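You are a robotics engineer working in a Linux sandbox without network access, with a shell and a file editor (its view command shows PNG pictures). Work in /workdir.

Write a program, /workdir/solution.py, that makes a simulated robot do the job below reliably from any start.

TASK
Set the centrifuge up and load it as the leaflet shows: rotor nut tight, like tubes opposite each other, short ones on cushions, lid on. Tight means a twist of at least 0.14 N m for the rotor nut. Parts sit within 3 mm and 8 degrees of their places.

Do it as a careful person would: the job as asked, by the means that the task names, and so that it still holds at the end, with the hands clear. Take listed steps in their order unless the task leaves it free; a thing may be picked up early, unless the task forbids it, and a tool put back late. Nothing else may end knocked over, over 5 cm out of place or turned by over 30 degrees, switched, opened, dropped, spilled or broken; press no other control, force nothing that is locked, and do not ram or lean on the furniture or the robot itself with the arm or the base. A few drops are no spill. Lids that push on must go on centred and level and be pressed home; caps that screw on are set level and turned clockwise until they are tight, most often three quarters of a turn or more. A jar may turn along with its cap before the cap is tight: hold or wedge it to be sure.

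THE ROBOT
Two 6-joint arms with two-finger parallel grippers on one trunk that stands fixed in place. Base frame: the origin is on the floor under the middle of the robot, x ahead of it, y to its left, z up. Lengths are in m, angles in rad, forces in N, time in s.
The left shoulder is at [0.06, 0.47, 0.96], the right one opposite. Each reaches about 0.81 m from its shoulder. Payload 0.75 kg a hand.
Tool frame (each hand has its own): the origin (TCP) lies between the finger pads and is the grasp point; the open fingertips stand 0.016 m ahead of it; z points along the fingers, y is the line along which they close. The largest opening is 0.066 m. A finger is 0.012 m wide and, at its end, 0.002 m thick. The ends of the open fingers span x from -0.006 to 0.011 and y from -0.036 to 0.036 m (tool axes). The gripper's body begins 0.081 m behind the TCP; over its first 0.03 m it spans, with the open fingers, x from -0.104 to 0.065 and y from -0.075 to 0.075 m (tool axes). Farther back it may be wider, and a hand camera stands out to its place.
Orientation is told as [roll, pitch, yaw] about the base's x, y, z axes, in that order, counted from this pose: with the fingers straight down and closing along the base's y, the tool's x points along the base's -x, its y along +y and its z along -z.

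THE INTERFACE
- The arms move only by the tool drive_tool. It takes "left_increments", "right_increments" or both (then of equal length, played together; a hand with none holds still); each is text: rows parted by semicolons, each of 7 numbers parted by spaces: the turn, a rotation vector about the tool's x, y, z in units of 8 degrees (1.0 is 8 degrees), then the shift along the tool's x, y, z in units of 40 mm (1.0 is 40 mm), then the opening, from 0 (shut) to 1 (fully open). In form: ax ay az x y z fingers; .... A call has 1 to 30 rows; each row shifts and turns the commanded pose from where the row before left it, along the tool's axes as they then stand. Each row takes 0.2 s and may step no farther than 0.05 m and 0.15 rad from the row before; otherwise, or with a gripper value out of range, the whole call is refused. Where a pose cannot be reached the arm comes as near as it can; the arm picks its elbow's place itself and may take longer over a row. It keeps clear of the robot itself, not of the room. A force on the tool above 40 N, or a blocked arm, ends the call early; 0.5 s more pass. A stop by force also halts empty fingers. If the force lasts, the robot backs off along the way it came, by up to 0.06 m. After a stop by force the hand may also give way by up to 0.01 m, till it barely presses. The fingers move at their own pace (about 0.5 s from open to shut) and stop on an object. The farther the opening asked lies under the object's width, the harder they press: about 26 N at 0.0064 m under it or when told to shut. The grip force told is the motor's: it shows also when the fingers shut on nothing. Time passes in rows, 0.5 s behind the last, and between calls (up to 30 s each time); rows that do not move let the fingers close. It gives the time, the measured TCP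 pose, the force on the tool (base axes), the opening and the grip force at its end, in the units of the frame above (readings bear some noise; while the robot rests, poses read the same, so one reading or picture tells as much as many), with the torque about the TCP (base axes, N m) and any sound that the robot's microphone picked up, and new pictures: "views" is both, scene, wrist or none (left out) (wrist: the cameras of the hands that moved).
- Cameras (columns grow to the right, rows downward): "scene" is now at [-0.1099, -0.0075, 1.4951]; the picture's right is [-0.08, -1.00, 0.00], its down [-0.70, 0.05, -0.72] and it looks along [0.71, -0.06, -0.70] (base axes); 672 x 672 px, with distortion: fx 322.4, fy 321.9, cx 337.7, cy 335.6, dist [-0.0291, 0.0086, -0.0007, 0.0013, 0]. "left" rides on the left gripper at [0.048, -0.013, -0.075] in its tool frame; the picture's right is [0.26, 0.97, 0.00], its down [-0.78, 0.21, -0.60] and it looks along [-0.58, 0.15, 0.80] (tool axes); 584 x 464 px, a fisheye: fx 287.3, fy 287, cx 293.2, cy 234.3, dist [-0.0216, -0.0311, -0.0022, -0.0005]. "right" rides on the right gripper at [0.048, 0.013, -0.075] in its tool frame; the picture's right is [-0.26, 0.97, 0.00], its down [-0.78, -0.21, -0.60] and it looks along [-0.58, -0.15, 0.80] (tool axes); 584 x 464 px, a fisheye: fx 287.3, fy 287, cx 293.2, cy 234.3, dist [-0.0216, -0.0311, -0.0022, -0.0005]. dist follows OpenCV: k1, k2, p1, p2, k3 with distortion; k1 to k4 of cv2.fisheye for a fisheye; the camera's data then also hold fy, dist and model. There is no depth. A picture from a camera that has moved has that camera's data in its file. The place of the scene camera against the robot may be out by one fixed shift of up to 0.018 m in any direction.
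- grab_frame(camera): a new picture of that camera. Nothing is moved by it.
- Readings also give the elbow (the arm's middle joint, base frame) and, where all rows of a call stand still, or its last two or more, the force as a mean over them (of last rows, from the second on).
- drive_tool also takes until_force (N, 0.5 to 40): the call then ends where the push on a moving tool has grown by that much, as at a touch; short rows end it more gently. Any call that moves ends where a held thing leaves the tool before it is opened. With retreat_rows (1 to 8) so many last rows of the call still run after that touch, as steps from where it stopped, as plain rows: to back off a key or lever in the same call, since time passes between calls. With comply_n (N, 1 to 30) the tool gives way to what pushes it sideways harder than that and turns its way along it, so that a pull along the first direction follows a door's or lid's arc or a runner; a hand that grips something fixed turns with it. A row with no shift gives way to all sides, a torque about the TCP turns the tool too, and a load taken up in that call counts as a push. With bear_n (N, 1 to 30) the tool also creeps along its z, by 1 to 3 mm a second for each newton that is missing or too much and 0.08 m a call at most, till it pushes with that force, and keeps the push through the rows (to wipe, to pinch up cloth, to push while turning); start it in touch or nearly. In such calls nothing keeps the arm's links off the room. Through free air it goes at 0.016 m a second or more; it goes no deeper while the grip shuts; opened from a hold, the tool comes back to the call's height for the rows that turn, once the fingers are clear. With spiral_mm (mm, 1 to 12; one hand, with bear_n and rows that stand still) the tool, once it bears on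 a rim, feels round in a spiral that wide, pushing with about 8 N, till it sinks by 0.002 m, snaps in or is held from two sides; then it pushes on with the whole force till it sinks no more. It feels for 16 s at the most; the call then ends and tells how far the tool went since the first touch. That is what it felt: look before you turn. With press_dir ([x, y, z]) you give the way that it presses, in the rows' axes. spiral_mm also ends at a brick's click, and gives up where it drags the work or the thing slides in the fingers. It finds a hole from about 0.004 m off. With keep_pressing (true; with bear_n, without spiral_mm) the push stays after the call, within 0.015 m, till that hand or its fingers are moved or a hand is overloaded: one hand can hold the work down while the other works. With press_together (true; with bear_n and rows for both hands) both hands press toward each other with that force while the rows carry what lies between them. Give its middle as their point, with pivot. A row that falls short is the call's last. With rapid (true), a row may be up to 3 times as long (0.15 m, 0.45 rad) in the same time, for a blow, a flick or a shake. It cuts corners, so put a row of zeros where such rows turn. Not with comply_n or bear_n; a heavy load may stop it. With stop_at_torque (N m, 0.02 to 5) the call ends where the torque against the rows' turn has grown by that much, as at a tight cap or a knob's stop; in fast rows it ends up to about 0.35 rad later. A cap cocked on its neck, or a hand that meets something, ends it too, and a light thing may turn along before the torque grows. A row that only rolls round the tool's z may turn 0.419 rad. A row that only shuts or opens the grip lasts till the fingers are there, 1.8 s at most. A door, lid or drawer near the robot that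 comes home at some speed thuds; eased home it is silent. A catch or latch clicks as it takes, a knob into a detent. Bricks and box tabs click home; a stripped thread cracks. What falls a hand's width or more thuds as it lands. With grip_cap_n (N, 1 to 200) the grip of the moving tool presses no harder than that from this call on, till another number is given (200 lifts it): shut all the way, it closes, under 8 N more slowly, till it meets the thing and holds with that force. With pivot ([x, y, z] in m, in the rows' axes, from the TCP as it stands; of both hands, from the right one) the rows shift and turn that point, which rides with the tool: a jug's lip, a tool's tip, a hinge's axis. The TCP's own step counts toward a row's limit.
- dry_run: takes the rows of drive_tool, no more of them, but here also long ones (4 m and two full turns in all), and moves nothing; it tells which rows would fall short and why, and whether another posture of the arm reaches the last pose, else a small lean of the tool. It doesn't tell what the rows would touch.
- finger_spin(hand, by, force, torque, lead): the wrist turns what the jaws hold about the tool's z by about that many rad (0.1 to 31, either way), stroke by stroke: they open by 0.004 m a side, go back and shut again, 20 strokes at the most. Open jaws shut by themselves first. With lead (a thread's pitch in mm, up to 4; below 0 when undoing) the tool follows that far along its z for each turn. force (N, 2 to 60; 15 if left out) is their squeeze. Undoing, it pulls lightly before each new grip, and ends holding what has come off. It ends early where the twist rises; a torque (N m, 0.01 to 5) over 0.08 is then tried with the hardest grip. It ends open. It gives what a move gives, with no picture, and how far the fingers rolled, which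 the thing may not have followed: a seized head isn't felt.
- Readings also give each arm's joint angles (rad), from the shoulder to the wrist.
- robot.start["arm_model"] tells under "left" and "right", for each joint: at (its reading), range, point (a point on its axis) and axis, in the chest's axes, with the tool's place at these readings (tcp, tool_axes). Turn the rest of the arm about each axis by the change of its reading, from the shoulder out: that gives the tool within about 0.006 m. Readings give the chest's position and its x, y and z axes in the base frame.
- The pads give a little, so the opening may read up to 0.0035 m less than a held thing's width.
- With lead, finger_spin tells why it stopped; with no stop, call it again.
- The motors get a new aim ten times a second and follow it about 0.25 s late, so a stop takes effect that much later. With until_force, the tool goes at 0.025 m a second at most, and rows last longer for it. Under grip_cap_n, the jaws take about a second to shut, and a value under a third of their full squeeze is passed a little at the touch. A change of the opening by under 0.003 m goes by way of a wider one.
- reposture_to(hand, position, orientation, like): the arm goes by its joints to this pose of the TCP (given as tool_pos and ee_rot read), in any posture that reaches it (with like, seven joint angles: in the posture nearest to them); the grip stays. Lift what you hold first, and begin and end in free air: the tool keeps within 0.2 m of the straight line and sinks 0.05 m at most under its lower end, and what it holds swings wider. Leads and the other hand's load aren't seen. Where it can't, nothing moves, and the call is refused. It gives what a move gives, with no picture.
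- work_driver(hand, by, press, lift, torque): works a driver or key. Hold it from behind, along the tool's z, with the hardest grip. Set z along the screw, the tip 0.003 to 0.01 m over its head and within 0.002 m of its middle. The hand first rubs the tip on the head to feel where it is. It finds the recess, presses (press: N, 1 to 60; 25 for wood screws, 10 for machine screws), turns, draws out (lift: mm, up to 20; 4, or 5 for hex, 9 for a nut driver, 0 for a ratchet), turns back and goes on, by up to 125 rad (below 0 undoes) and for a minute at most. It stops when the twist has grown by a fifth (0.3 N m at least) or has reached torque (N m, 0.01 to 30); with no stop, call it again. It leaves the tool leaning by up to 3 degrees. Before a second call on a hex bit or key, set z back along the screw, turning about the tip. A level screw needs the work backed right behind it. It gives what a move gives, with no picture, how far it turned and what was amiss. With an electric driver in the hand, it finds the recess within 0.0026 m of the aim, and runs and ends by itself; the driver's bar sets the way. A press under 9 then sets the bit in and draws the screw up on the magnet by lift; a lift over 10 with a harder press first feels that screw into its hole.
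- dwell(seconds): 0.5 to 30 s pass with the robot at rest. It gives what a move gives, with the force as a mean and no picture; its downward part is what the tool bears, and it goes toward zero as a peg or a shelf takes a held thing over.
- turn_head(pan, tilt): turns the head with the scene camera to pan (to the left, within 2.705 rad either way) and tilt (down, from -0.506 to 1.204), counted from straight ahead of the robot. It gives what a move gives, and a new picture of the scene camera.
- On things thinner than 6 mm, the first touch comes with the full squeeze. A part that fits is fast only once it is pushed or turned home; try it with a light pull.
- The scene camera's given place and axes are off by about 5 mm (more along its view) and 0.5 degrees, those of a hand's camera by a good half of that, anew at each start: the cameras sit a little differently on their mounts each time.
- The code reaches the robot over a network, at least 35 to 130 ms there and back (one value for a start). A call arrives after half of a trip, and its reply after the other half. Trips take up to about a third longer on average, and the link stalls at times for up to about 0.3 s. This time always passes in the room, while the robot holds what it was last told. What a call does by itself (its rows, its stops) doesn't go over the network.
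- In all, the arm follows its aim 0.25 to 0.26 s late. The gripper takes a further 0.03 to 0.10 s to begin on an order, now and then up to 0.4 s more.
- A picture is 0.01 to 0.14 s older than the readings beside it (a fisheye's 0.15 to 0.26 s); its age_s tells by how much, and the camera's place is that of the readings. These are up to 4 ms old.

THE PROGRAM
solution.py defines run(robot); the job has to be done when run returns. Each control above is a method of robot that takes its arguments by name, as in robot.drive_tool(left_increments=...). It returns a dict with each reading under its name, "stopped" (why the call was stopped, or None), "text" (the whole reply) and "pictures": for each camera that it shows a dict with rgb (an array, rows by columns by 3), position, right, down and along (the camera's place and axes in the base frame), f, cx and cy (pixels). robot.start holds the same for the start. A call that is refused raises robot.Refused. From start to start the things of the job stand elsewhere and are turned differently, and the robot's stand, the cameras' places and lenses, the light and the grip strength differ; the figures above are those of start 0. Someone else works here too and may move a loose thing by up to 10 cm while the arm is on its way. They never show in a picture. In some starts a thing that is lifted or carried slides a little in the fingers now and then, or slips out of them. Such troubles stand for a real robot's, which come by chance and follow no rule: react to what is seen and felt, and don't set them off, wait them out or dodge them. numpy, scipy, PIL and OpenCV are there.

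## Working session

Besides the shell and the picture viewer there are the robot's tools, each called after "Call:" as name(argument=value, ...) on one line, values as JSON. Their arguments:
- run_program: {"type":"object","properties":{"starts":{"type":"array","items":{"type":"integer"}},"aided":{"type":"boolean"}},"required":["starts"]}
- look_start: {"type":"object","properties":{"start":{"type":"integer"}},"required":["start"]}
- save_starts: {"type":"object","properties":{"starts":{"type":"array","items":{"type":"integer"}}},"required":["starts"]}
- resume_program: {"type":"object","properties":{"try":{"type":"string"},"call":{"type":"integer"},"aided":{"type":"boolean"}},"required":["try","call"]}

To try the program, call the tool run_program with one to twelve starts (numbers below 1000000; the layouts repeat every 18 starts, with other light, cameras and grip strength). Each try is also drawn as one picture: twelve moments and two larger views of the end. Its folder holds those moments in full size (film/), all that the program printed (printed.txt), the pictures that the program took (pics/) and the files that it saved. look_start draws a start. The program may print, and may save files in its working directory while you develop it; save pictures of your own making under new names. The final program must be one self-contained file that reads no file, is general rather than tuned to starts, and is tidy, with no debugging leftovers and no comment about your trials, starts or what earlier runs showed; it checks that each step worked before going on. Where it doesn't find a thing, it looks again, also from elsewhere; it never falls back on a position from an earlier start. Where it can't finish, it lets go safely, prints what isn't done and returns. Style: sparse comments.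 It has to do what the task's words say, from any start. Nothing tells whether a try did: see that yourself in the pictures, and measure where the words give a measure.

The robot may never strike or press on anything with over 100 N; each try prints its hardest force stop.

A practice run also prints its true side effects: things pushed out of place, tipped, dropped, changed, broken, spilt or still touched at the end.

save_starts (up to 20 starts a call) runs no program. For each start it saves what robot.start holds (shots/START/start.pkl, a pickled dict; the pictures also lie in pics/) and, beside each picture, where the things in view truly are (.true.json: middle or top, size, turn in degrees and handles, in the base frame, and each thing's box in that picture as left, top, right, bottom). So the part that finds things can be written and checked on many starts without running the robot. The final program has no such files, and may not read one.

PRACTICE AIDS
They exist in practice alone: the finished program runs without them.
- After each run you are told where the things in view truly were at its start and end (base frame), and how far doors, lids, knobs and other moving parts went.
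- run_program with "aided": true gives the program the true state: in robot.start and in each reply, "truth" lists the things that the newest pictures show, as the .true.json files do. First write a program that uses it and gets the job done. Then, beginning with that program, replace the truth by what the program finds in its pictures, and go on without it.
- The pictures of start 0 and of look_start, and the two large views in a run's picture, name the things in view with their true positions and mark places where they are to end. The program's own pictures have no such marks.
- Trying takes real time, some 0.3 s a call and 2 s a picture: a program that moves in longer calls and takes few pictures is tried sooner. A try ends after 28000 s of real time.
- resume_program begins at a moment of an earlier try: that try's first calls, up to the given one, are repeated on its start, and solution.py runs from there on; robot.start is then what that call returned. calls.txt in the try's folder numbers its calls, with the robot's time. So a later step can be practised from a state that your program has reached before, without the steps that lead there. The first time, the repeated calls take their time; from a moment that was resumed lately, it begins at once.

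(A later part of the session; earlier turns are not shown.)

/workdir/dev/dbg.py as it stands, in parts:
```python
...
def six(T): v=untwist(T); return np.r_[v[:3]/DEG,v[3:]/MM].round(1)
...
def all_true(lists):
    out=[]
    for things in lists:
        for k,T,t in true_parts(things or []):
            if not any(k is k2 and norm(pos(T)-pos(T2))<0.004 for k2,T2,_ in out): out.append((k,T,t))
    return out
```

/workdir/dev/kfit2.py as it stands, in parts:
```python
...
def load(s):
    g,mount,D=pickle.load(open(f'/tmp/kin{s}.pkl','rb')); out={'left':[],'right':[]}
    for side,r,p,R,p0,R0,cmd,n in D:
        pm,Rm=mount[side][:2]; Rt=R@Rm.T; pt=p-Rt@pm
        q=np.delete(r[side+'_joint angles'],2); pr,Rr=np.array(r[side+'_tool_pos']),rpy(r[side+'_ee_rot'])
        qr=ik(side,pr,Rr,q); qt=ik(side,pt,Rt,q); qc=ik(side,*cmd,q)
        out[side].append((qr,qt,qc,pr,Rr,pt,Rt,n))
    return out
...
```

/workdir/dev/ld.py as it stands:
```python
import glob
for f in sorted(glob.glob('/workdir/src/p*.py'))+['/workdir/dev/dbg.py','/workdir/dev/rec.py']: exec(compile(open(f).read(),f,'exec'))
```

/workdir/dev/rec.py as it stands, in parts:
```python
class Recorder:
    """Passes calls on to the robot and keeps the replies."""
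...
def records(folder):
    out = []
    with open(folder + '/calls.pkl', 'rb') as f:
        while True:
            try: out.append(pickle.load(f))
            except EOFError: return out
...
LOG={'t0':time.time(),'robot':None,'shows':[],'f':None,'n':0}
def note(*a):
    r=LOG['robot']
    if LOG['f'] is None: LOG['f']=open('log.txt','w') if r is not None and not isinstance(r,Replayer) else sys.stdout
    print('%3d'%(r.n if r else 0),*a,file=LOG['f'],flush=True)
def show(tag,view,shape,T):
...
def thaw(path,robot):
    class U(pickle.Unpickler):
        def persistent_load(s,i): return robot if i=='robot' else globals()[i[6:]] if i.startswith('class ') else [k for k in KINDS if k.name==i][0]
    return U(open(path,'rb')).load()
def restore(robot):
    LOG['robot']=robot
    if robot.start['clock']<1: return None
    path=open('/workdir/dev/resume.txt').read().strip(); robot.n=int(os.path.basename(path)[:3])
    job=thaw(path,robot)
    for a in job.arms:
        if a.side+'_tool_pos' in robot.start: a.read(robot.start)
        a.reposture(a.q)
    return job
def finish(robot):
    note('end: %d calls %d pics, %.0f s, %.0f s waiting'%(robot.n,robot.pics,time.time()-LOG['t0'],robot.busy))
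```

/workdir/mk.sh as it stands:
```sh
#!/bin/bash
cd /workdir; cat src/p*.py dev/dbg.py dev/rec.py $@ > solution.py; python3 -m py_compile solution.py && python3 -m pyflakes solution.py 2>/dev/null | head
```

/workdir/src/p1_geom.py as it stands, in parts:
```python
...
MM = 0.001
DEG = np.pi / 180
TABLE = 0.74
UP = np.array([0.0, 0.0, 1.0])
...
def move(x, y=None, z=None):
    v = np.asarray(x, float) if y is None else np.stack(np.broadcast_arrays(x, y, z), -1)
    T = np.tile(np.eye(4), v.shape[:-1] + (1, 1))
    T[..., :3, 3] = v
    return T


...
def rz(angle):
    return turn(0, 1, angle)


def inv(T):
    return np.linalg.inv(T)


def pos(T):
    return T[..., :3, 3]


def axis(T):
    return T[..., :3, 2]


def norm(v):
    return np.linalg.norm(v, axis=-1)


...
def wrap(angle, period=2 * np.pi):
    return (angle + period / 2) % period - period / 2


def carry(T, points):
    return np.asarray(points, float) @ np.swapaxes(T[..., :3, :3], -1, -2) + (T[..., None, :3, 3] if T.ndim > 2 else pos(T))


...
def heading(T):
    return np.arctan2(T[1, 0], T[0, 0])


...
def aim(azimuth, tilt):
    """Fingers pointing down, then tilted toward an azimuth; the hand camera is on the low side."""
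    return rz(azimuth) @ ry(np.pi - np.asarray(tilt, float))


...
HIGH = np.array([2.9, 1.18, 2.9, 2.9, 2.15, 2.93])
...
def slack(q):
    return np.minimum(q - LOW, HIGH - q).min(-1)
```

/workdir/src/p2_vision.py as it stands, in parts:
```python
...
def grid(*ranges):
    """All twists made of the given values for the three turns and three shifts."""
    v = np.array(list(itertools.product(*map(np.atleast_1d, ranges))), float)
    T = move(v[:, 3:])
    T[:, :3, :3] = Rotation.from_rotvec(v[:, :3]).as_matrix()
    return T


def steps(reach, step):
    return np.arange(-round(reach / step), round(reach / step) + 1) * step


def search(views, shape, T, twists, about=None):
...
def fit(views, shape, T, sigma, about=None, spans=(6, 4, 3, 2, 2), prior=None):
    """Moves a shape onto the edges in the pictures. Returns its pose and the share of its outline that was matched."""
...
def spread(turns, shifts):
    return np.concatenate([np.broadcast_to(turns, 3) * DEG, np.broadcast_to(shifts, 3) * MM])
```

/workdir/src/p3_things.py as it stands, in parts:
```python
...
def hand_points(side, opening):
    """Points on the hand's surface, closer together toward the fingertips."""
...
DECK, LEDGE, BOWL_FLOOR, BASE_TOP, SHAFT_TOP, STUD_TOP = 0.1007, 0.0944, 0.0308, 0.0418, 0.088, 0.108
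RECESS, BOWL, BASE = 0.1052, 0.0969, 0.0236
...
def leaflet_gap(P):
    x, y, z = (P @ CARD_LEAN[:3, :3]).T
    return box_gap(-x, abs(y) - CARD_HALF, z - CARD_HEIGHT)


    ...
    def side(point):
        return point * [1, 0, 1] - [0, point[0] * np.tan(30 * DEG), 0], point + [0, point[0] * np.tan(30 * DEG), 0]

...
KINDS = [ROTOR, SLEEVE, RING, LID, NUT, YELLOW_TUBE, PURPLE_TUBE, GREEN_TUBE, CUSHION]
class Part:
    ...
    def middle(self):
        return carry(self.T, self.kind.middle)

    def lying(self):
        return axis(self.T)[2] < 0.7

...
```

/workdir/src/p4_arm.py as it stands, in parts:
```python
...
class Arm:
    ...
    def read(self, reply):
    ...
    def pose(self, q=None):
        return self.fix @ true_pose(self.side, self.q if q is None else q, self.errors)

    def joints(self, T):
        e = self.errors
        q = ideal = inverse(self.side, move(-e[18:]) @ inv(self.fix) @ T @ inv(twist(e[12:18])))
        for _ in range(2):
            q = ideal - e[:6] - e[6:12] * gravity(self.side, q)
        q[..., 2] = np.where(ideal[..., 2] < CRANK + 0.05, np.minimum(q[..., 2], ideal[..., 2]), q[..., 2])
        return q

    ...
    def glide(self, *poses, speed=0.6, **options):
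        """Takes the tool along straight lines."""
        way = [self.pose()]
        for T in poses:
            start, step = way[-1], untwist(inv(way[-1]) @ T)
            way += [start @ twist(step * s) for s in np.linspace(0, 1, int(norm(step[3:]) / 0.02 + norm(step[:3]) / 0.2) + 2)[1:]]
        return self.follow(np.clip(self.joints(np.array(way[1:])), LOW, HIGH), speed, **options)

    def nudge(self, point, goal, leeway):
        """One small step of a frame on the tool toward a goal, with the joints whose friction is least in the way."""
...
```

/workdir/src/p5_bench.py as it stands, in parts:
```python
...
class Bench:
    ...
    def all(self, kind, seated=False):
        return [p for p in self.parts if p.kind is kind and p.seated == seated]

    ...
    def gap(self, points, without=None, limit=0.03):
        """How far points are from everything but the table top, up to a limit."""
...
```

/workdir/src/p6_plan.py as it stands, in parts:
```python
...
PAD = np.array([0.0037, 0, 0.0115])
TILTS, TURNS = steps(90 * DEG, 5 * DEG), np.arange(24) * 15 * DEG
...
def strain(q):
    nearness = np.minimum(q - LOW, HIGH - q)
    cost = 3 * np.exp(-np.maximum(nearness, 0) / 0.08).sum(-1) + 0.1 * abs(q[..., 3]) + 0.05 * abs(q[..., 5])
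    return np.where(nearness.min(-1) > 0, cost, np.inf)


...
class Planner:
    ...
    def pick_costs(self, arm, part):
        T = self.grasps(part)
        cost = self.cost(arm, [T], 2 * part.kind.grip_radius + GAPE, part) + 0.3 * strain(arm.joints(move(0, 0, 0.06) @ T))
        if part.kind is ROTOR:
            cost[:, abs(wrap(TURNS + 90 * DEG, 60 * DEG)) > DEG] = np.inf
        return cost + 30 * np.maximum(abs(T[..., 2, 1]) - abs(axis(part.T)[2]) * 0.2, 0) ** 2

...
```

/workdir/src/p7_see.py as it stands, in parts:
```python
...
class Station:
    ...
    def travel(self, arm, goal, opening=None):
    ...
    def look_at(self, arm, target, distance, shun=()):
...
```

Call:
run_program(starts=[1,2,4,9,11,12,13,15,16,17], aided=true)

```text
start 1: the program ran to its end; ended at 158 s after 58 calls; force stops 0; side effects: none; picture: runs/021_start1/film.png
truly, at the start (base frame, m): centrifuge middle [0.425, -0.136, 0.794], turned -87.0 degrees; damper ring middle [0.645, 0.057, 0.745], turned 80.0 degrees; rotor middle [0.44, 0.185, 0.767], turned -90.0 degrees; tube sleeve middle [0.666, 0.324, 0.773], turned -13.0 degrees; yellow-capped tube middle [0.563, -0.355, 0.785], turned -90.0 degrees; tube sleeve middle [0.536, 0.338, 0.773], turned 75.0 degrees; purple-capped tube middle [0.563, -0.475, 0.785], turned -90.0 degrees; tube sleeve middle [0.675, 0.136, 0.773], turned 10.0 degrees; tube cushion middle [0.266, 0.247, 0.75], turned 43.0 degrees; short green-capped tube middle [0.624, -0.498, 0.771], turned -33.0 degrees; tube sleeve middle [0.666, 0.189, 0.773], turned 98.0 degrees; yellow-capped tube middle [0.563, -0.435, 0.785], turned -90.0 degrees; tube sleeve middle [0.435, 0.08, 0.777], turned 95.0 degrees; purple-capped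 tube middle [0.563, -0.395, 0.785], turned -90.0 degrees; tube sleeve middle [0.617, -0.035, 0.773], turned -37.0 degrees; tube cushion middle [0.291, 0.057, 0.754], turned 24.0 degrees
truly, at the end (base frame, m): centrifuge middle [0.425, -0.136, 0.794], turned -87.0 degrees; damper ring middle [0.645, 0.057, 0.745], turned 80.0 degrees; rotor middle [0.44, 0.185, 0.767], turned -90.0 degrees; tube sleeve middle [0.666, 0.324, 0.773], turned -13.0 degrees; yellow-capped tube middle [0.563, -0.355, 0.785], turned -90.0 degrees; tube sleeve middle [0.536, 0.338, 0.773], turned 75.0 degrees; purple-capped tube middle [0.563, -0.475, 0.785], turned -90.0 degrees; tube sleeve middle [0.675, 0.136, 0.773], turned 10.0 degrees; tube cushion middle [0.266, 0.247, 0.75], turned 43.0 degrees; short green-capped tube middle [0.624, -0.498, 0.771], turned -33.0 degrees; tube sleeve middle [0.666, 0.189, 0.773], turned 98.0 degrees; yellow-capped tube middle [0.563, -0.435, 0.785], turned -90.0 degrees; tube sleeve middle [0.435, 0.08, 0.777], turned 95.0 degrees; purple-capped tube middle [0.563, -0.395, 0.785], turned -90.0 degrees; tube sleeve middle [0.617, -0.035, 0.773], turned -37.0 degrees; tube cushion middle [0.291, 0.057, 0.754], turned 24.0 degrees

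start 2: the program ran to its end; ended at 145 s after 57 calls; force stops 0; side effects: none; picture: runs/021_start2/film.png
truly, at the start (base frame, m): centrifuge middle [0.435, 0.057, 0.794], turned -94.0 degrees; damper ring middle [0.619, 0.264, 0.745], turned 121.0 degrees; rotor middle [0.415, 0.384, 0.767], turned -90.0 degrees; tube sleeve middle [0.696, 0.525, 0.773], turned -141.0 degrees; yellow-capped tube middle [0.563, -0.155, 0.785], turned -90.0 degrees; tube sleeve middle [0.547, 0.354, 0.777], turned -121.0 degrees; purple-capped tube middle [0.563, -0.275, 0.785], turned -90.0 degrees; tube sleeve middle [0.61, 0.512, 0.773], turned -96.0 degrees; tube cushion middle [0.304, 0.31, 0.754], turned -64.0 degrees; short green-capped tube middle [0.74, -0.263, 0.771], turned -4.0 degrees; tube sleeve middle [0.647, 0.029, 0.773], turned 36.0 degrees; yellow-capped tube middle [0.563, -0.235, 0.785], turned -90.0 degrees; tube sleeve middle [0.382, 0.498, 0.773], turned 94.0 degrees; purple-capped tube middle [0.563, -0.195, 0.785], turned -90.0 degrees; tube sleeve middle [0.269, 0.369, 0.777], turned -142.0 degrees; tube cushion middle [0.594, 0.449, 0.75], turned 143.0 degrees
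truly, at the end (base frame, m): centrifuge middle [0.435, 0.057, 0.794], turned -94.0 degrees; damper ring middle [0.619, 0.264, 0.745], turned 121.0 degrees; rotor middle [0.415, 0.384, 0.767], turned -90.0 degrees; tube sleeve middle [0.696, 0.525, 0.773], turned -141.0 degrees; yellow-capped tube middle [0.563, -0.155, 0.785], turned -90.0 degrees; tube sleeve middle [0.547, 0.354, 0.777], turned -121.0 degrees; purple-capped tube middle [0.563, -0.275, 0.785], turned -90.0 degrees; tube sleeve middle [0.61, 0.512, 0.773], turned -96.0 degrees; tube cushion middle [0.304, 0.31, 0.754], turned -64.0 degrees; short green-capped tube middle [0.74, -0.263, 0.771], turned -4.0 degrees; tube sleeve middle [0.647, 0.029, 0.773], turned 36.0 degrees; yellow-capped tube middle [0.563, -0.235, 0.785], turned -90.0 degrees; tube sleeve middle [0.382, 0.498, 0.773], turned 94.0 degrees; purple-capped tube middle [0.563, -0.195, 0.785], turned -90.0 degrees; tube sleeve middle [0.269, 0.369, 0.777], turned -142.0 degrees; tube cushion middle [0.594, 0.449, 0.75], turned 143.0 degrees

start 4: the program ran to its end; ended at 143 s after 57 calls; force stops 0; side effects: none; picture: runs/021_start4/film.png
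truly, at the start (base frame, m): centrifuge middle [0.415, 0.069, 0.794], turned -87.0 degrees; damper ring middle [0.4, 0.561, 0.745], turned -174.0 degrees; rotor middle [0.449, 0.376, 0.767], turned 175.0 degrees; tube sleeve middle [0.653, 0.302, 0.773], turned 148.0 degrees; yellow-capped tube middle [0.563, -0.148, 0.785], turned -89.0 degrees; tube sleeve middle [0.763, 0.432, 0.773], turned -41.0 degrees; purple-capped tube middle [0.565, -0.268, 0.785], turned -89.0 degrees; tube sleeve middle [0.639, 0.18, 0.773], turned -163.0 degrees; tube cushion middle [0.293, 0.425, 0.754], turned 20.0 degrees; short green-capped tube middle [0.627, -0.286, 0.771], turned 33.0 degrees; tube sleeve middle [0.651, -0.016, 0.773], turned 33.0 degrees; yellow-capped tube middle [0.564, -0.228, 0.785], turned -89.0 degrees; tube sleeve middle [0.269, 0.373, 0.773], turned -163.0 degrees; purple-capped tube middle [0.563, -0.188, 0.785], turned -89.0 degrees; tube sleeve middle [0.661, 0.356, 0.773], turned 130.0 degrees; tube cushion middle [0.469, 0.22, 0.75], turned -77.0 degrees
truly, at the end (base frame, m): centrifuge middle [0.415, 0.069, 0.794], turned -87.0 degrees; damper ring middle [0.4, 0.561, 0.745], turned -174.0 degrees; rotor middle [0.449, 0.376, 0.767], turned 175.0 degrees; tube sleeve middle [0.653, 0.302, 0.773], turned 148.0 degrees; yellow-capped tube middle [0.563, -0.148, 0.785], turned -89.0 degrees; tube sleeve middle [0.763, 0.432, 0.773], turned -41.0 degrees; purple-capped tube middle [0.565, -0.268, 0.785], turned -89.0 degrees; tube sleeve middle [0.639, 0.18, 0.773], turned -163.0 degrees; tube cushion middle [0.293, 0.425, 0.754], turned 20.0 degrees; short green-capped tube middle [0.627, -0.286, 0.771], turned 33.0 degrees; tube sleeve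 middle [0.651, -0.016, 0.773], turned 33.0 degrees; yellow-capped tube middle [0.564, -0.228, 0.785], turned -89.0 degrees; tube sleeve middle [0.269, 0.373, 0.773], turned -163.0 degrees; purple-capped tube middle [0.563, -0.188, 0.785], turned -89.0 degrees; tube sleeve middle [0.661, 0.356, 0.773], turned 130.0 degrees; tube cushion middle [0.469, 0.22, 0.75], turned -77.0 degrees

start 9: the program ran to its end; ended at 165 s after 60 calls; force stops 0; side effects: none; picture: runs/021_start9/film.png
truly, at the start (base frame, m): centrifuge middle [0.405, -0.143, 0.794], turned -87.0 degrees; damper ring middle [0.628, -0.034, 0.745], turned -59.0 degrees; rotor middle [0.44, 0.185, 0.767], turned -90.0 degrees; tube sleeve middle [0.34, 0.075, 0.777], turned -112.0 degrees; yellow-capped tube middle [0.563, -0.355, 0.785], turned -90.0 degrees; tube sleeve middle [0.294, 0.131, 0.777], turned 135.0 degrees; purple-capped tube middle [0.563, -0.475, 0.785], turned -90.0 degrees; tube sleeve middle [0.632, 0.066, 0.773], turned 5.0 degrees; tube cushion middle [0.458, 0.329, 0.75], turned -71.0 degrees; short green-capped tube middle [0.66, -0.263, 0.771], turned -81.0 degrees; tube sleeve middle [0.406, 0.333, 0.773], turned -55.0 degrees; yellow-capped tube middle [0.563, -0.435, 0.785], turned -90.0 degrees; tube sleeve middle [0.497, 0.371, 0.773], turned 81.0 degrees; purple-capped tube middle [0.563, -0.395, 0.785], turned -90.0 degrees; tube sleeve middle [0.489, 0.02, 0.773], turned -132.0 degrees; tube cushion middle [0.434, 0.054, 0.754], turned 163.0 degrees
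truly, at the end (base frame, m): centrifuge middle [0.405, -0.143, 0.794], turned -87.0 degrees; damper ring middle [0.628, -0.034, 0.745], turned -59.0 degrees; rotor middle [0.44, 0.185, 0.767], turned -90.0 degrees; tube sleeve middle [0.34, 0.075, 0.777], turned -112.0 degrees; yellow-capped tube middle [0.563, -0.355, 0.785], turned -90.0 degrees; tube sleeve middle [0.294, 0.131, 0.777], turned 135.0 degrees; purple-capped tube middle [0.563, -0.475, 0.785], turned -90.0 degrees; tube sleeve middle [0.632, 0.066, 0.773], turned 5.0 degrees; tube cushion middle [0.458, 0.329, 0.75], turned -71.0 degrees; short green-capped tube middle [0.66, -0.263, 0.771], turned -81.0 degrees; tube sleeve middle [0.406, 0.333, 0.773], turned -55.0 degrees; yellow-capped tube middle [0.563, -0.435, 0.785], turned -90.0 degrees; tube sleeve middle [0.497, 0.371, 0.773], turned 81.0 degrees; purple-capped tube middle [0.563, -0.395, 0.785], turned -90.0 degrees; tube sleeve middle [0.489, 0.02, 0.773], turned -132.0 degrees; tube cushion middle [0.434, 0.054, 0.754], turned 163.0 degrees

start 11: the program ran to its end; ended at 143 s after 56 calls; force stops 0; side effects: none; picture: runs/021_start11/film.png
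truly, at the start (base frame, m): centrifuge middle [0.45, 0.056, 0.794], turned -90.0 degrees; damper ring middle [0.7, 0.437, 0.745], turned 109.0 degrees; rotor middle [0.44, 0.385, 0.767], turned -90.0 degrees; tube sleeve middle [0.265, 0.337, 0.773], turned 113.0 degrees; yellow-capped tube middle [0.563, -0.155, 0.785], turned -90.0 degrees; tube sleeve middle [0.308, 0.46, 0.777], turned -46.0 degrees; purple-capped tube middle [0.563, -0.275, 0.785], turned -90.0 degrees; tube sleeve middle [0.358, 0.495, 0.773], turned 143.0 degrees; tube cushion middle [0.309, 0.377, 0.754], turned 8.0 degrees; short green-capped tube middle [0.656, 0.075, 0.771], turned -55.0 degrees; tube sleeve middle [0.625, 0.242, 0.773], turned 108.0 degrees; yellow-capped tube middle [0.563, -0.235, 0.785], turned -90.0 degrees; tube sleeve middle [0.472, 0.216, 0.773], turned 102.0 degrees; purple-capped tube middle [0.563, -0.195, 0.785], turned -90.0 degrees; tube sleeve middle [0.668, -0.048, 0.773], turned -170.0 degrees; tube cushion middle [0.29, 0.254, 0.754], turned -140.0 degrees
truly, at the end (base frame, m): centrifuge middle [0.45, 0.056, 0.794], turned -90.0 degrees; damper ring middle [0.7, 0.437, 0.745], turned 109.0 degrees; rotor middle [0.44, 0.385, 0.767], turned -90.0 degrees; tube sleeve middle [0.265, 0.337, 0.773], turned 113.0 degrees; yellow-capped tube middle [0.563, -0.155, 0.785], turned -90.0 degrees; tube sleeve middle [0.308, 0.46, 0.777], turned -46.0 degrees; purple-capped tube middle [0.563, -0.275, 0.785], turned -90.0 degrees; tube sleeve middle [0.358, 0.495, 0.773], turned 143.0 degrees; tube cushion middle [0.309, 0.377, 0.754], turned 8.0 degrees; short green-capped tube middle [0.656, 0.075, 0.771], turned -55.0 degrees; tube sleeve middle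 [0.625, 0.242, 0.773], turned 108.0 degrees; yellow-capped tube middle [0.563, -0.235, 0.785], turned -90.0 degrees; tube sleeve middle [0.472, 0.216, 0.773], turned 102.0 degrees; purple-capped tube middle [0.563, -0.195, 0.785], turned -90.0 degrees; tube sleeve middle [0.668, -0.048, 0.773], turned -170.0 degrees; tube cushion middle [0.29, 0.254, 0.754], turned -140.0 degrees

start 12: the program ran to its end; ended at 142 s after 56 calls; force stops 0; side effects: none; picture: runs/021_start12/film.png
truly, at the start (base frame, m): centrifuge middle [0.42, -0.052, 0.794], turned -89.0 degrees; damper ring middle [0.465, 0.428, 0.745], turned 14.0 degrees; rotor middle [0.413, 0.264, 0.767], turned -90.0 degrees; tube sleeve middle [0.671, 0.371, 0.773], turned 115.0 degrees; yellow-capped tube middle [0.555, -0.256, 0.785], turned -88.0 degrees; tube sleeve middle [0.636, 0.081, 0.773], turned 87.0 degrees; purple-capped tube middle [0.56, -0.376, 0.785], turned -88.0 degrees; tube sleeve middle [0.627, 0.004, 0.773], turned 100.0 degrees; tube cushion middle [0.52, 0.158, 0.754], turned -122.0 degrees; short green-capped tube middle [0.607, -0.274, 0.771], turned -156.0 degrees; tube sleeve middle [0.651, 0.303, 0.773], turned 87.0 degrees; yellow-capped tube middle [0.558, -0.336, 0.785], turned -88.0 degrees; tube sleeve middle [0.689, 0.232, 0.773], turned -17.0 degrees; purple-capped tube middle [0.556, -0.296, 0.785], turned -88.0 degrees; tube sleeve middle [0.594, 0.353, 0.773], turned 154.0 degrees; tube cushion middle [0.518, 0.226, 0.754], turned -86.0 degrees
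truly, at the end (base frame, m): centrifuge middle [0.42, -0.052, 0.794], turned -89.0 degrees; damper ring middle [0.465, 0.428, 0.745], turned 14.0 degrees; rotor middle [0.413, 0.264, 0.767], turned -90.0 degrees; tube sleeve middle [0.671, 0.371, 0.773], turned 115.0 degrees; yellow-capped tube middle [0.555, -0.256, 0.785], turned -88.0 degrees; tube sleeve middle [0.636, 0.081, 0.773], turned 87.0 degrees; purple-capped tube middle [0.56, -0.376, 0.785], turned -88.0 degrees; tube sleeve middle [0.627, 0.004, 0.773], turned 100.0 degrees; tube cushion middle [0.52, 0.158, 0.754], turned -122.0 degrees; short green-capped tube middle [0.607, -0.274, 0.771], turned -156.0 degrees; tube sleeve middle [0.651, 0.303, 0.773], turned 87.0 degrees; yellow-capped tube middle [0.558, -0.336, 0.785], turned -88.0 degrees; tube sleeve middle [0.689, 0.232, 0.773], turned -17.0 degrees; purple-capped tube middle [0.556, -0.296, 0.785], turned -88.0 degrees; tube sleeve middle [0.594, 0.353, 0.773], turned 154.0 degrees; tube cushion middle [0.518, 0.226, 0.754], turned -86.0 degrees

start 13: the program ran to its end; ended at 148 s after 58 calls; force stops 0; side effects: none; picture: runs/021_start13/film.png
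truly, at the start (base frame, m): centrifuge middle [0.44, -0.052, 0.794], turned -91.0 degrees; damper ring middle [0.302, 0.23, 0.749], turned -5.0 degrees; rotor middle [0.44, 0.285, 0.767], turned -90.0 degrees; tube sleeve middle [0.658, 0.071, 0.773], turned -129.0 degrees; yellow-capped tube middle [0.563, -0.255, 0.785], turned -90.0 degrees; tube sleeve middle [0.488, 0.118, 0.773], turned 10.0 degrees; purple-capped tube middle [0.563, -0.375, 0.785], turned -90.0 degrees; tube sleeve middle [0.675, 0.257, 0.773], turned 172.0 degrees; tube cushion middle [0.441, 0.419, 0.75], turned 76.0 degrees; short green-capped tube middle [0.632, -0.415, 0.771], turned -88.0 degrees; tube sleeve middle [0.322, 0.365, 0.777], turned 80.0 degrees; yellow-capped tube middle [0.563, -0.335, 0.785], turned -90.0 degrees; tube sleeve middle [0.556, 0.442, 0.773], turned -143.0 degrees; purple-capped tube middle [0.563, -0.295, 0.785], turned -90.0 degrees; tube sleeve middle [0.657, -0.013, 0.773], turned 119.0 degrees; tube cushion middle [0.616, 0.096, 0.75], turned -159.0 degrees
truly, at the end (base frame, m): centrifuge middle [0.44, -0.052, 0.794], turned -91.0 degrees; damper ring middle [0.302, 0.23, 0.749], turned -5.0 degrees; rotor middle [0.44, 0.285, 0.767], turned -90.0 degrees; tube sleeve middle [0.658, 0.071, 0.773], turned -129.0 degrees; yellow-capped tube middle [0.563, -0.255, 0.785], turned -90.0 degrees; tube sleeve middle [0.488, 0.118, 0.773], turned 10.0 degrees; purple-capped tube middle [0.563, -0.375, 0.785], turned -90.0 degrees; tube sleeve middle [0.675, 0.257, 0.773], turned 172.0 degrees; tube cushion middle [0.441, 0.419, 0.75], turned 76.0 degrees; short green-capped tube middle [0.632, -0.415, 0.771], turned -88.0 degrees; tube sleeve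 middle [0.322, 0.365, 0.777], turned 80.0 degrees; yellow-capped tube middle [0.563, -0.335, 0.785], turned -90.0 degrees; tube sleeve middle [0.556, 0.442, 0.773], turned -143.0 degrees; purple-capped tube middle [0.563, -0.295, 0.785], turned -90.0 degrees; tube sleeve middle [0.657, -0.013, 0.773], turned 119.0 degrees; tube cushion middle [0.616, 0.096, 0.75], turned -159.0 degrees

start 15: the program ran to its end; ended at 149 s after 58 calls; force stops 0; side effects: none; picture: runs/021_start15/film.png
truly, at the start (base frame, m): centrifuge middle [0.435, -0.025, 0.794], turned -90.0 degrees; rotor middle [0.372, 0.443, 0.763], turned 87.0 degrees; tube sleeve middle [0.531, 0.208, 0.777], turned -44.0 degrees; yellow-capped tube middle [0.561, -0.251, 0.785], turned -94.0 degrees; tube sleeve middle [0.626, 0.262, 0.773], turned -144.0 degrees; purple-capped tube middle [0.553, -0.37, 0.785], turned -94.0 degrees; tube sleeve middle [0.704, 0.32, 0.773], turned -127.0 degrees; tube cushion middle [0.652, 0.351, 0.75], turned 92.0 degrees; short green-capped tube middle [0.642, -0.108, 0.771], turned -151.0 degrees; tube sleeve middle [0.627, 0.086, 0.773], turned 40.0 degrees; yellow-capped tube middle [0.556, -0.33, 0.785], turned -94.0 degrees; tube sleeve middle [0.485, 0.238, 0.777], turned -98.0 degrees; purple-capped tube middle [0.559, -0.291, 0.785], turned -94.0 degrees; tube sleeve middle [0.363, 0.145, 0.777], turned 69.0 degrees; tube cushion middle [0.311, 0.163, 0.754], turned 154.0 degrees; short green-capped tube middle [0.637, -0.349, 0.771], turned 9.0 degrees
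truly, at the end (base frame, m): centrifuge middle [0.435, -0.025, 0.794], turned -90.0 degrees; rotor middle [0.372, 0.443, 0.763], turned 87.0 degrees; tube sleeve middle [0.531, 0.208, 0.777], turned -44.0 degrees; yellow-capped tube middle [0.561, -0.251, 0.785], turned -94.0 degrees; tube sleeve middle [0.626, 0.262, 0.773], turned -144.0 degrees; purple-capped tube middle [0.553, -0.37, 0.785], turned -94.0 degrees; tube sleeve middle [0.704, 0.32, 0.773], turned -127.0 degrees; tube cushion middle [0.652, 0.351, 0.75], turned 92.0 degrees; short green-capped tube middle [0.642, -0.108, 0.771], turned -151.0 degrees; tube sleeve middle [0.627, 0.086, 0.773], turned 40.0 degrees; yellow-capped tube middle [0.556, -0.33, 0.785], turned -94.0 degrees; tube sleeve middle [0.485, 0.238, 0.777], turned -98.0 degrees; purple-capped tube middle [0.559, -0.291, 0.785], turned -94.0 degrees; tube sleeve middle [0.363, 0.145, 0.777], turned 69.0 degrees; tube cushion middle [0.311, 0.163, 0.754], turned 154.0 degrees; short green-capped tube middle [0.637, -0.349, 0.771], turned 9.0 degrees

start 16: the program ran to its end; ended at 151 s after 57 calls; force stops 0; side effects: none; picture: runs/021_start16/film.png
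truly, at the start (base frame, m): centrifuge middle [0.416, -0.026, 0.794], turned -90.0 degrees; rotor middle [0.433, 0.278, 0.767], turned -89.0 degrees; tube sleeve middle [0.611, 0.205, 0.773], turned 176.0 degrees; yellow-capped tube middle [0.556, -0.258, 0.785], turned -89.0 degrees; tube sleeve middle [0.436, 0.42, 0.773], turned 149.0 degrees; purple-capped tube middle [0.557, -0.378, 0.785], turned -89.0 degrees; tube sleeve middle [0.312, 0.277, 0.777], turned -172.0 degrees; tube cushion middle [0.514, 0.428, 0.75], turned -73.0 degrees; short green-capped tube middle [0.646, -0.02, 0.771], turned 173.0 degrees; tube sleeve middle [0.631, 0.404, 0.773], turned -80.0 degrees; yellow-capped tube middle [0.557, -0.338, 0.785], turned -89.0 degrees; tube sleeve middle [0.694, 0.337, 0.773], turned -54.0 degrees; purple-capped tube middle [0.557, -0.298, 0.785], turned -89.0 degrees; tube sleeve middle [0.629, 0.122, 0.773], turned 99.0 degrees; tube cushion middle [0.559, 0.458, 0.75], turned -168.0 degrees; short green-capped tube middle [0.602, -0.194, 0.771], turned 132.0 degrees
truly, at the end (base frame, m): centrifuge middle [0.416, -0.026, 0.794], turned -90.0 degrees; rotor middle [0.433, 0.278, 0.767], turned -89.0 degrees; tube sleeve middle [0.611, 0.205, 0.773], turned 176.0 degrees; yellow-capped tube middle [0.556, -0.258, 0.785], turned -89.0 degrees; tube sleeve middle [0.436, 0.42, 0.773], turned 149.0 degrees; purple-capped tube middle [0.557, -0.378, 0.785], turned -89.0 degrees; tube sleeve middle [0.312, 0.277, 0.777], turned -172.0 degrees; tube cushion middle [0.514, 0.428, 0.75], turned -73.0 degrees; short green-capped tube middle [0.646, -0.02, 0.771], turned 173.0 degrees; tube sleeve middle [0.631, 0.404, 0.773], turned -80.0 degrees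; yellow-capped tube middle [0.557, -0.338, 0.785], turned -89.0 degrees; tube sleeve middle [0.694, 0.337, 0.773], turned -54.0 degrees; purple-capped tube middle [0.557, -0.298, 0.785], turned -89.0 degrees; tube sleeve middle [0.629, 0.122, 0.773], turned 99.0 degrees; tube cushion middle [0.559, 0.458, 0.75], turned -168.0 degrees; short green-capped tube middle [0.602, -0.194, 0.771], turned 132.0 degrees

start 17: the program ran to its end; ended at 142 s after 56 calls; force stops 0; side effects: none; picture: runs/021_start17/film.png
truly, at the start (base frame, m): centrifuge middle [0.417, 0.075, 0.794], turned -96.0 degrees; damper ring middle [0.594, 0.521, 0.745], turned 25.0 degrees; rotor middle [0.44, 0.385, 0.767], turned -90.0 degrees; tube sleeve middle [0.66, 0.289, 0.773], turned -49.0 degrees; yellow-capped tube middle [0.563, -0.155, 0.785], turned -90.0 degrees; tube sleeve middle [0.458, 0.552, 0.773], turned -35.0 degrees; purple-capped tube middle [0.563, -0.275, 0.785], turned -90.0 degrees; tube sleeve middle [0.389, 0.513, 0.773], turned -158.0 degrees; tube cushion middle [0.481, 0.281, 0.754], turned -105.0 degrees; short green-capped tube middle [0.645, 0.197, 0.771], turned 132.0 degrees; tube sleeve middle [0.637, 0.39, 0.773], turned 86.0 degrees; yellow-capped tube middle [0.563, -0.235, 0.785], turned -90.0 degrees; tube sleeve middle [0.325, 0.26, 0.777], turned -95.0 degrees; purple-capped tube middle [0.563, -0.195, 0.785], turned -90.0 degrees; tube sleeve middle [0.658, -0.009, 0.773], turned 109.0 degrees; tube cushion middle [0.259, 0.263, 0.75], turned -95.0 degrees
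truly, at the end (base frame, m): centrifuge middle [0.417, 0.075, 0.794], turned -96.0 degrees; damper ring middle [0.594, 0.521, 0.745], turned 25.0 degrees; rotor middle [0.44, 0.385, 0.767], turned -90.0 degrees; tube sleeve middle [0.66, 0.289, 0.773], turned -49.0 degrees; yellow-capped tube middle [0.563, -0.155, 0.785], turned -90.0 degrees; tube sleeve middle [0.458, 0.552, 0.773], turned -35.0 degrees; purple-capped tube middle [0.563, -0.275, 0.785], turned -90.0 degrees; tube sleeve middle [0.389, 0.513, 0.773], turned -158.0 degrees; tube cushion middle [0.481, 0.281, 0.754], turned -105.0 degrees; short green-capped tube middle [0.645, 0.197, 0.771], turned 132.0 degrees; tube sleeve middle [0.637, 0.39, 0.773], turned 86.0 degrees; yellow-capped tube middle [0.563, -0.235, 0.785], turned -90.0 degrees; tube sleeve middle [0.325, 0.26, 0.777], turned -95.0 degrees; purple-capped tube middle [0.563, -0.195, 0.785], turned -90.0 degrees; tube sleeve middle [0.658, -0.009, 0.773], turned 109.0 degrees; tube cushion middle [0.259, 0.263, 0.75], turned -95.0 degrees
```

```bash
cd /workdir; for d in runs/021_*; do echo $d $(tail -1 $d/log.txt); done
```

```text
runs/021_start1 58 end: 58 calls 25 pics, 288 s, 166 s waiting
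runs/021_start11 56 end: 56 calls 25 pics, 252 s, 153 s waiting
runs/021_start12 56 end: 56 calls 25 pics, 256 s, 156 s waiting
runs/021_start13 58 end: 58 calls 25 pics, 249 s, 156 s waiting
runs/021_start15 58 end: 58 calls 25 pics, 281 s, 167 s waiting
runs/021_start16 57 end: 57 calls 25 pics, 272 s, 161 s waiting
runs/021_start17 56 end: 56 calls 25 pics, 241 s, 155 s waiting
runs/021_start2 57 end: 57 calls 25 pics, 269 s, 158 s waiting
runs/021_start4 57 end: 57 calls 25 pics, 272 s, 158 s waiting
runs/021_start9 60 end: 60 calls 25 pics, 283 s, 172 s waiting
```

```bash
cd /workdir; cat > dev/sv.py <<'EOF'
exec(open('/workdir/dev/ld.py').read())
for f in sorted(glob.glob('/workdir/runs/'+sys.argv[1]+'*')):
    job=thaw(sorted(glob.glob(f+'/snap/*.pkl'))[0],None); b=job.bench
    R=records(f); tr=all_true([r[2].get('truth') for r in R])
    errs=[];un=[]
    for p in b.parts:
        d=[(norm(pos(T)[:2]-carry(p.T,[0,0,p.kind.length/2])[:2]),T) for k,T,t in tr if k is p.kind]
        e=min([x[0] for x in d],default=9)
        (errs if e<0.015 else un).append(round(e/MM) if e<0.015 else (p.kind.name,(pos(p.T)).round(3).tolist(),np.round(p.score,2).tolist()))
    miss=[(k.name,t['centre']) for k,T,t in tr if not any(p.kind is k and norm(pos(T)[:2]-pos(p.T)[:2])<0.02 for p in b.parts)]
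    print(f[-8:],len(b.parts),'err',max(errs),np.median(errs),'unmatched',un,'missed',miss,[(k.name,len(b.all(k))) for k in KINDS if len(b.all(k))!=k.count],'lying',[p.kind.name for p in b.parts if p.lying()])
EOF
python3 dev/sv.py 021; python3 - <<'EOF'
import pickle
s=pickle.load(open('/workdir/shots/0/start.pkl','rb'))
for j in s['arm_model']['left']['joints'] if 'joints' in s['arm_model']['left'] else s['arm_model']['left'].items(): print(j)
EOF
```

```text
1_start1 18 err 5 4.0 unmatched [('lid', [0.418, -0.415, 0.742], [8.47, 0.67]), ('rotor nut', [0.451, 0.36, 0.74], [3.43, 0.87]), ('green tube', [0.64, -0.314, 0.739], [12.17, 0.72])] missed [] [] lying []
_start11 18 err 9 7.0 unmatched [('lid', [0.411, -0.213, 0.741], [4.94, 0.62]), ('rotor nut', [0.311, 0.296, 0.747], [3.87, 0.82]), ('green tube', [0.508, -0.345, 0.74], [5.84, 0.71])] missed [] [] lying []
_start12 18 err 10 6.0 unmatched [('lid', [0.412, -0.32, 0.742], [7.18, 0.7]), ('rotor nut', [0.649, 0.162, 0.736], [4.98, 0.77]), ('green tube', [0.621, -0.441, 0.738], [6.44, 0.75])] missed [] [] lying []
_start13 18 err 8 5.0 unmatched [('rotor nut', [0.261, 0.302, 0.742], [2.78, 0.7])] missed [] [] lying []
_start15 18 err 7 5.0 unmatched [('lid', [0.388, -0.305, 0.743], [3.17, 0.63]), ('rotor nut', [0.285, 0.322, 0.746], [2.07, 0.63])] missed [] [] lying []
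_start16 18 err 6 4.0 unmatched [('rotor nut', [0.663, 0.232, 0.742], [5.67, 0.95])] missed [] [] lying []
_start17 18 err 6 4.0 unmatched [('lid', [0.412, -0.216, 0.744], [4.57, 0.69]), ('rotor nut', [0.658, 0.064, 0.741], [5.63, 0.94])] missed [] [] lying []
1_start2 18 err 8 5.0 unmatched [('lid', [0.421, -0.213, 0.742], [5.63, 0.72]), ('rotor nut', [0.456, 0.275, 0.745], [4.58, 0.94])] missed [] [] lying []
1_start4 18 err 3 1.0 unmatched [('lid', [0.414, -0.21, 0.741], [5.62, 0.6]), ('rotor nut', [0.303, 0.244, 0.747], [4.65, 0.89])] missed [] [] lying []
1_start9 18 err 8 6.0 unmatched [('lid', [0.419, -0.412, 0.743], [10.59, 0.7]), ('rotor nut', [0.609, -0.122, 0.741], [4.59, 1.0]), ('green tube', [0.671, -0.368, 0.74], [7.03, 0.77])] missed [] [] lying []
('at', [-0.62518, 0.04939, 0.0, 1.68948, 0.00017, 1.44112, -0.62518])
('range', [[-3.05433, 3.05433], [-1.81514, 1.22173], [0.0, 0.0], [0.03491, 3.10669], [-3.05433, 3.05433], [-1.8326, 2.19911], [-3.05433, 3.05433]])
('point', [[0.06, 0.47, -0.048], [0.06, 0.47, 0.0], [0.06, 0.47, 0.0], [0.1202, 0.5135, 0.2967], [0.2801, 0.6289, 0.2633], [0.36, 0.6866, 0.2465], [0.3568, 0.6842, 0.1419]])
('axis', [[0.0, 0.0, -1.0], [-0.5853, 0.8108, 0.0], [0.0, 0.0, 0.0], [-0.5853, 0.8108, 0.0], [-0.7994, -0.5771, 0.1672], [-0.5853, 0.8108, -0.0001], [0.0309, 0.0225, 0.9993]])
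('slides', [False, False, False, False, False, False, False])
('tcp', [0.3539, 0.6821, 0.0469])
('tool_axes', [[-0.9995, -0.0005, 0.0302], [-0.0012, 0.9997, -0.0225], [-0.0301, -0.0225, -0.9993]])
```

```bash
cd /workdir; cat > dev/h1.py <<'EOF'
exec(open('/workdir/dev/ld.py').read())
HIGH[1]=1.205
for f in sorted(glob.glob('/workdir/runs/021_*'))[int(sys.argv[1])::2]:
    job=thaw(sorted(glob.glob(f+'/snap/*.pkl'))[0],None); b=job.bench; M=b.machine.T
    for p in list(b.parts):
        pc=[job.planner.pick_costs(a,p).min() for a in job.arms]
        if min(pc)<3: continue
        txt='%s %s %s cost %.0f leaf %.0f:'%(f[-7:],p.kind.name,(pos(inv(M)@p.T)/MM).round()[:2],min(pc),leaflet_gap(carry(inv(b.leaflet),[p.middle()]))[0]/MM)
        for a in job.arms:
            az,ti,ro=np.array(list(itertools.product(np.arange(0,360,7.5),np.arange(0,86,3.),np.arange(0,360,10)))).T*DEG
            T=move(carry(p.T,[0,0,p.kind.grip_height]))@aim(az,ti)@rz(ro)@move(-PAD)
            beta=np.arcsin(abs(T[:,2,1]))/DEG
            ok=(slack(a.joints(T))>0.0)&(beta<50)
            if not ok.any(): continue
            T,beta,az,ti,ro=T[ok],beta[ok],az[ok],ti[ok],ro[ok]
            P=hand_points(a.side,2*p.kind.grip_radius+0.012); far=P[:,2]<-0.02
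            g=np.concatenate([np.minimum(b.gap(W,p),W[...,2]-TABLE+0.008*(~far)).min(1) for W in (carry(T[i:i+500],P) for i in range(0,len(T),500))])
            txt+=' '+a.side[0]
            for lim in (1,15,30,45):
                m=np.flatnonzero(beta<lim)
                if len(m): i=m[g[m].argmax()]; txt+=' %d:%.0f(%.0f,%.0f,%.0f)'%(lim,g[i]/MM,wrap(az[i])/DEG,ti[i]/DEG,wrap(ro[i])/DEG)
        print(txt,flush=True)
EOF
(python3 dev/h1.py 0 > /tmp/a.txt 2>&1 &); python3 dev/h1.py 1 > /tmp/b.txt 2>&1; sleep 20; cat /tmp/a.txt /tmp/b.txt
```

```text
_start1 sleeve [172.  90.] cost 27 leaf 94: l 1:-6(-60,60,-180) 15:-5(-60,66,10) 30:-3(-52,54,-30) 45:2(-52,51,120) r 1:-3(30,33,0) 15:2(45,33,20) 30:7(60,39,50) 45:7(67,42,60)
_start1 damper ring [205. 180.] cost 9 leaf 79: l 1:2(-38,45,0) 15:3(-22,45,-10) 30:3(-22,45,-10) 45:3(-22,45,-10)
start12 sleeve [183.  54.] cost 31 leaf 95: l 1:-4(-67,51,0) 15:-3(-60,42,160) 30:6(-67,48,140) 45:8(-60,45,-80) r 1:-10(30,48,0) 15:-4(30,45,-160) 30:1(52,45,-140) 45:1(52,45,-140)
start12 cushion [ 78. 209.] cost 14 leaf 194: l 1:0(-97,12,-180) 15:1(-67,24,30) 30:2(-8,30,90) 45:2(-8,30,90)
start15 damper ring [161.  -6.] cost 72 leaf 92: r 1:-18(30,39,0) 15:-17(30,39,-10) 30:-17(30,39,-10) 45:-17(30,39,-10)
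start17 sleeve [222. -58.] cost 17 leaf 78: r 1:1(38,51,0) 15:6(45,51,-170) 30:10(52,60,20) 45:10(52,60,20)
start17 rotor nut [218.  13.] cost 46 leaf 66: l 1:-14(-45,48,0) 15:-13(-52,51,-10) 30:-12(-38,45,-40) 45:-11(-45,45,-70)
_start4 sleeve [208. -99.] cost 4 leaf 73: r 1:0(38,48,0) 15:6(60,66,-10) 30:11(52,54,30) 45:13(52,54,-140)
start11 green tube [182.  19.] cost 22 leaf 118: l 1:-5(-15,39,0) 15:-0(-22,33,160) 30:3(-45,36,-50) 45:3(-45,36,-50)
start13 sleeve [191.  43.] cost 45 leaf 96: r 1:-9(30,48,0) 15:-2(30,48,-160) 30:2(38,45,-150) 45:2(38,45,-150)
start16 damper ring [164.  70.] cost 102 leaf 118: l 1:-21(-15,36,-180) 15:-18(-45,30,150) 30:-12(-52,33,120) 45:-7(-67,39,100)
start16 green tube [208.   1.] cost 30 leaf 107: r 1:-5(60,54,0) 15:-4(52,48,-10) 30:-4(52,48,-10) 45:-3(52,48,-110)
_start2 sleeve [189. -13.] cost 31 leaf 95: l 1:-6(-22,45,0) 15:-1(-38,42,160) 30:2(-45,42,140) 45:2(-45,42,140)
_start9 damper ring [202.  99.] cost 82 leaf 121: r 1:-23(30,45,0) 15:-18(45,45,10) 30:-17(52,48,30) 45:-15(52,48,120)
_start9 rotor nut [177.   7.] cost 23 leaf 130: r 1:0(7,15,-180) 15:7(52,15,-130) 30:7(52,15,-130) 45:7(52,15,-130)
```

```bash
cd /workdir; cat > dev/h2.py <<'EOF'
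exec(open('/workdir/dev/ld.py').read())
HIGH[1]=1.2
for f in sorted(glob.glob('/workdir/runs/021_*'))[int(sys.argv[1])::2]:
    job=thaw(sorted(glob.glob(f+'/snap/*.pkl'))[0],None); b=job.bench; M=b.machine.T
    for p in list(b.parts):
        b.machine.T=M
        pc=[job.planner.pick_costs(a,p).min() for a in job.arms]
        if min(pc)<3 or pos(inv(M)@p.T)[0]<0.13: continue
        txt='%s x%.0f %s %s:'%(f[-7:],M[0,3]/MM,p.kind.name,(pos(inv(M)@p.T)/MM).round()[:2])
        C=[]
        for a in job.arms:
            az,ti,ro=np.array(list(itertools.product(np.arange(-90,91,7.5),np.arange(0,76,3.),np.arange(0,360,10)))).T*DEG
            T=move(carry(p.T,[0,0,p.kind.grip_height]))@aim(az,ti)@rz(ro)@move(-PAD)
            beta=np.arcsin(abs(T[:,2,1]))/DEG
            ok=(slack(a.joints(T))>0.0)&(beta<25)
            P=hand_points(a.side,2*p.kind.grip_radius+0.012); P=P[P[:,2]<-0.01]
            C.append((T[ok],beta[ok],P))
        for s in (0,15,30,45,60):
            b.machine.T=move(-s*MM,0,0)@M; g=[];be=[]
            for T,beta,P in C:
                if len(T): g.append(np.concatenate([b.gap(W,p).min(1) for W in (carry(T[i:i+500],P) for i in range(0,len(T),500))])); be.append(beta)
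            g,be=np.concatenate(g),np.concatenate(be)
            txt+='  %d: %.0f/%.0f'%(s,g[be<1].max()/MM,g.max()/MM)
        print(txt,flush=True)
EOF
(python3 dev/h2.py 0 > /tmp/a.txt 2>&1 &); python3 dev/h2.py 1 > /tmp/b.txt 2>&1; sleep 20; cat /tmp/a.txt /tmp/b.txt; ls runs/021_start15/pics | grep png | tr '\n' ' '
```

```text
_start1 x454 sleeve [172.  90.]:  0: -3/5  15: 1/17  30: 10/19  45: 16/17  60: 22/30
_start1 x454 damper ring [205. 180.]:  0: 2/9  15: 2/9  30: 2/9  45: 2/9  60: 2/9
start12 x445 sleeve [183.  54.]:  0: -4/3  15: 5/8  30: 15/15  45: 17/17  60: 24/24
start15 x463 damper ring [161.  -6.]:  0: -18/-17  15: -17/-17  30: -17/-14  45: -13/-11  60: -9/-3
start17 x439 sleeve [222. -58.]:  0: 1/10  15: 6/21  30: 17/28  45: 28/30  60: 30/30
start17 x439 rotor nut [218.  13.]:  0: -14/-12  15: -8/-5  30: -1/7  45: 11/17  60: 17/27
_start4 x439 sleeve [208. -99.]:  0: -0/11  15: 2/16  30: 8/23  45: 16/30  60: 27/30
start11 x470 sleeve [ 195. -103.]:  0: 11/11  15: 17/19  30: 17/23  45: 17/28  60: 28/30
start11 x470 green tube [182.  19.]:  0: -5/2  15: -0/4  30: 8/8  45: 12/18  60: 21/29
start13 x463 sleeve [191.  43.]:  0: -11/-2  15: -6/-2  30: -1/2  45: 5/14  60: 18/25
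start16 x442 damper ring [164.  70.]:  0: -21/-14  15: -11/-11  30: -10/-4  45: -6/-1  60: -1/4
start16 x442 green tube [208.   1.]:  0: -6/-4  15: -0/2  30: 6/15  45: 18/29  60: 30/30
_start2 x462 sleeve [189. -13.]:  0: -6/0  15: -3/1  30: 4/4  45: 9/15  60: 20/26
_start9 x433 damper ring [202.  99.]:  0: -23/-17  15: -17/-13  30: -9/-1  45: 2/6  60: 12/16
_start9 x433 rotor nut [177.   7.]:  0: 0/7  15: 4/7  30: 4/20  45: 15/30  60: 29/30
000_left.png 000_right.png 000_scene.png 002_left.png 004_right.png 005_scene.png 008_left.png 011_left.png 016_left.png 019_left.png 023_left.png 026_left.png 030_right.png 034_right.png 040_right.png 043_right.png 047_right.png 050_right.png 052_right.png 055_right.png 057_right.png 059_right.png 062_right.png 066_left.png 068_left.png 070_left.png 073_left.png 075_left.png 
```

```bash
cd /workdir; cat > dev/x9.py <<'EOF'
def relocate(self, arm, guess):
    machine = self.bench.machine
    view, = self.look_at(arm, pos(guess) + 0.08 * UP, 0.26)
    T = search([view], self.bench.landmark, guess, grid(0, 0, steps(0.2, 0.02), steps(0.03, 0.004), steps(0.03, 0.004), 0))
    T, matched = fit([view], self.bench.landmark, T, spread([1, 1, 5], [10, 10, 3]), spans=(9, 6, 4, 3, 2, 2))
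    note('relocate', matched, six(inv(machine.T) @ T))
    machine.T = move(*pos(T)[:2], TABLE) @ rz(heading(T))

def slide(self, by):
    machine, way = self.bench.machine, np.array([np.sign(by), 0, 0])
    tip = pos(machine.T) + (LEDGE - 0.02) * UP + (BOWL - 0.016) * way
    turn, tilt, roll = np.array(list(itertools.product(TURNS, TILTS[TILTS > 0][:9], TURNS))).T
    T = move(tip) @ aim(turn, tilt) @ rz(roll) @ move(-PAD)
    options = []
    for arm in self.arms:
        cost = np.maximum(strain(arm.joints(T)), strain(arm.joints(move((abs(by) + 0.04) * way) @ T))) + 30 * (axis(T) @ way - 0.3) ** 2 + 3 * abs(T[:, 0, 1]) + tilt
        options.append((cost.min(), arm, T[cost.argmin()]))
    cost, arm, T = min(options, key=lambda o: o[0])
    note('slide', arm.side, cost, six(T), arm.joints(T))
    arm.fix = np.eye(4)
    self.travel(arm, arm.joints(move(0.08 * UP - 0.015 * way) @ T), 0)
    arm.glide(move(-0.015 * way) @ T, T)
    for _ in range(40):
        gone = (pos(arm.pose()) - pos(T)) @ way
        note('  push', six(inv(move(pos(T))) @ arm.pose() @ inv(T) @ move(pos(T))), arm.force, ((arm.order - arm.q) / DEG).round(1))
        if gone > abs(by) + 0.005 or arm.nudge(move(PAD), move((gone + 0.012) * way) @ T @ move(PAD), spread(2, 2)):
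            break
    arm.glide(move((gone - 0.02) * way) @ T, move((gone - 0.02) * way + 0.08 * UP) @ T)
    relocate(self, arm, move((gone - 0.005) * way) @ machine.T)

def run(robot):
    robot = Recorder(robot); job = restore(robot)
    try:
        slide(job, -0.09); slide(job, 0.05)
    finally: finish(robot)
EOF
python3 - <<'EOF'
p='/workdir/dev/rec.py'; s=open(p).read()
s=s.replace("print('%3d'%(r.n if r else 0),*a,","print('%3d %4d'%(r.n if r else 0,time.time()-LOG['t0']),*a,")
s=s.replace("    LOG['robot']=robot\n    if robot","    LOG['robot']=robot; LOG['t0']=time.time()\n    if robot")
open(p,'w').write(s)
EOF
echo /workdir/runs/021_start15/snap/058.pkl > dev/resume.txt; ./mk.sh dev/x9.py
```

```text
(no output)
```

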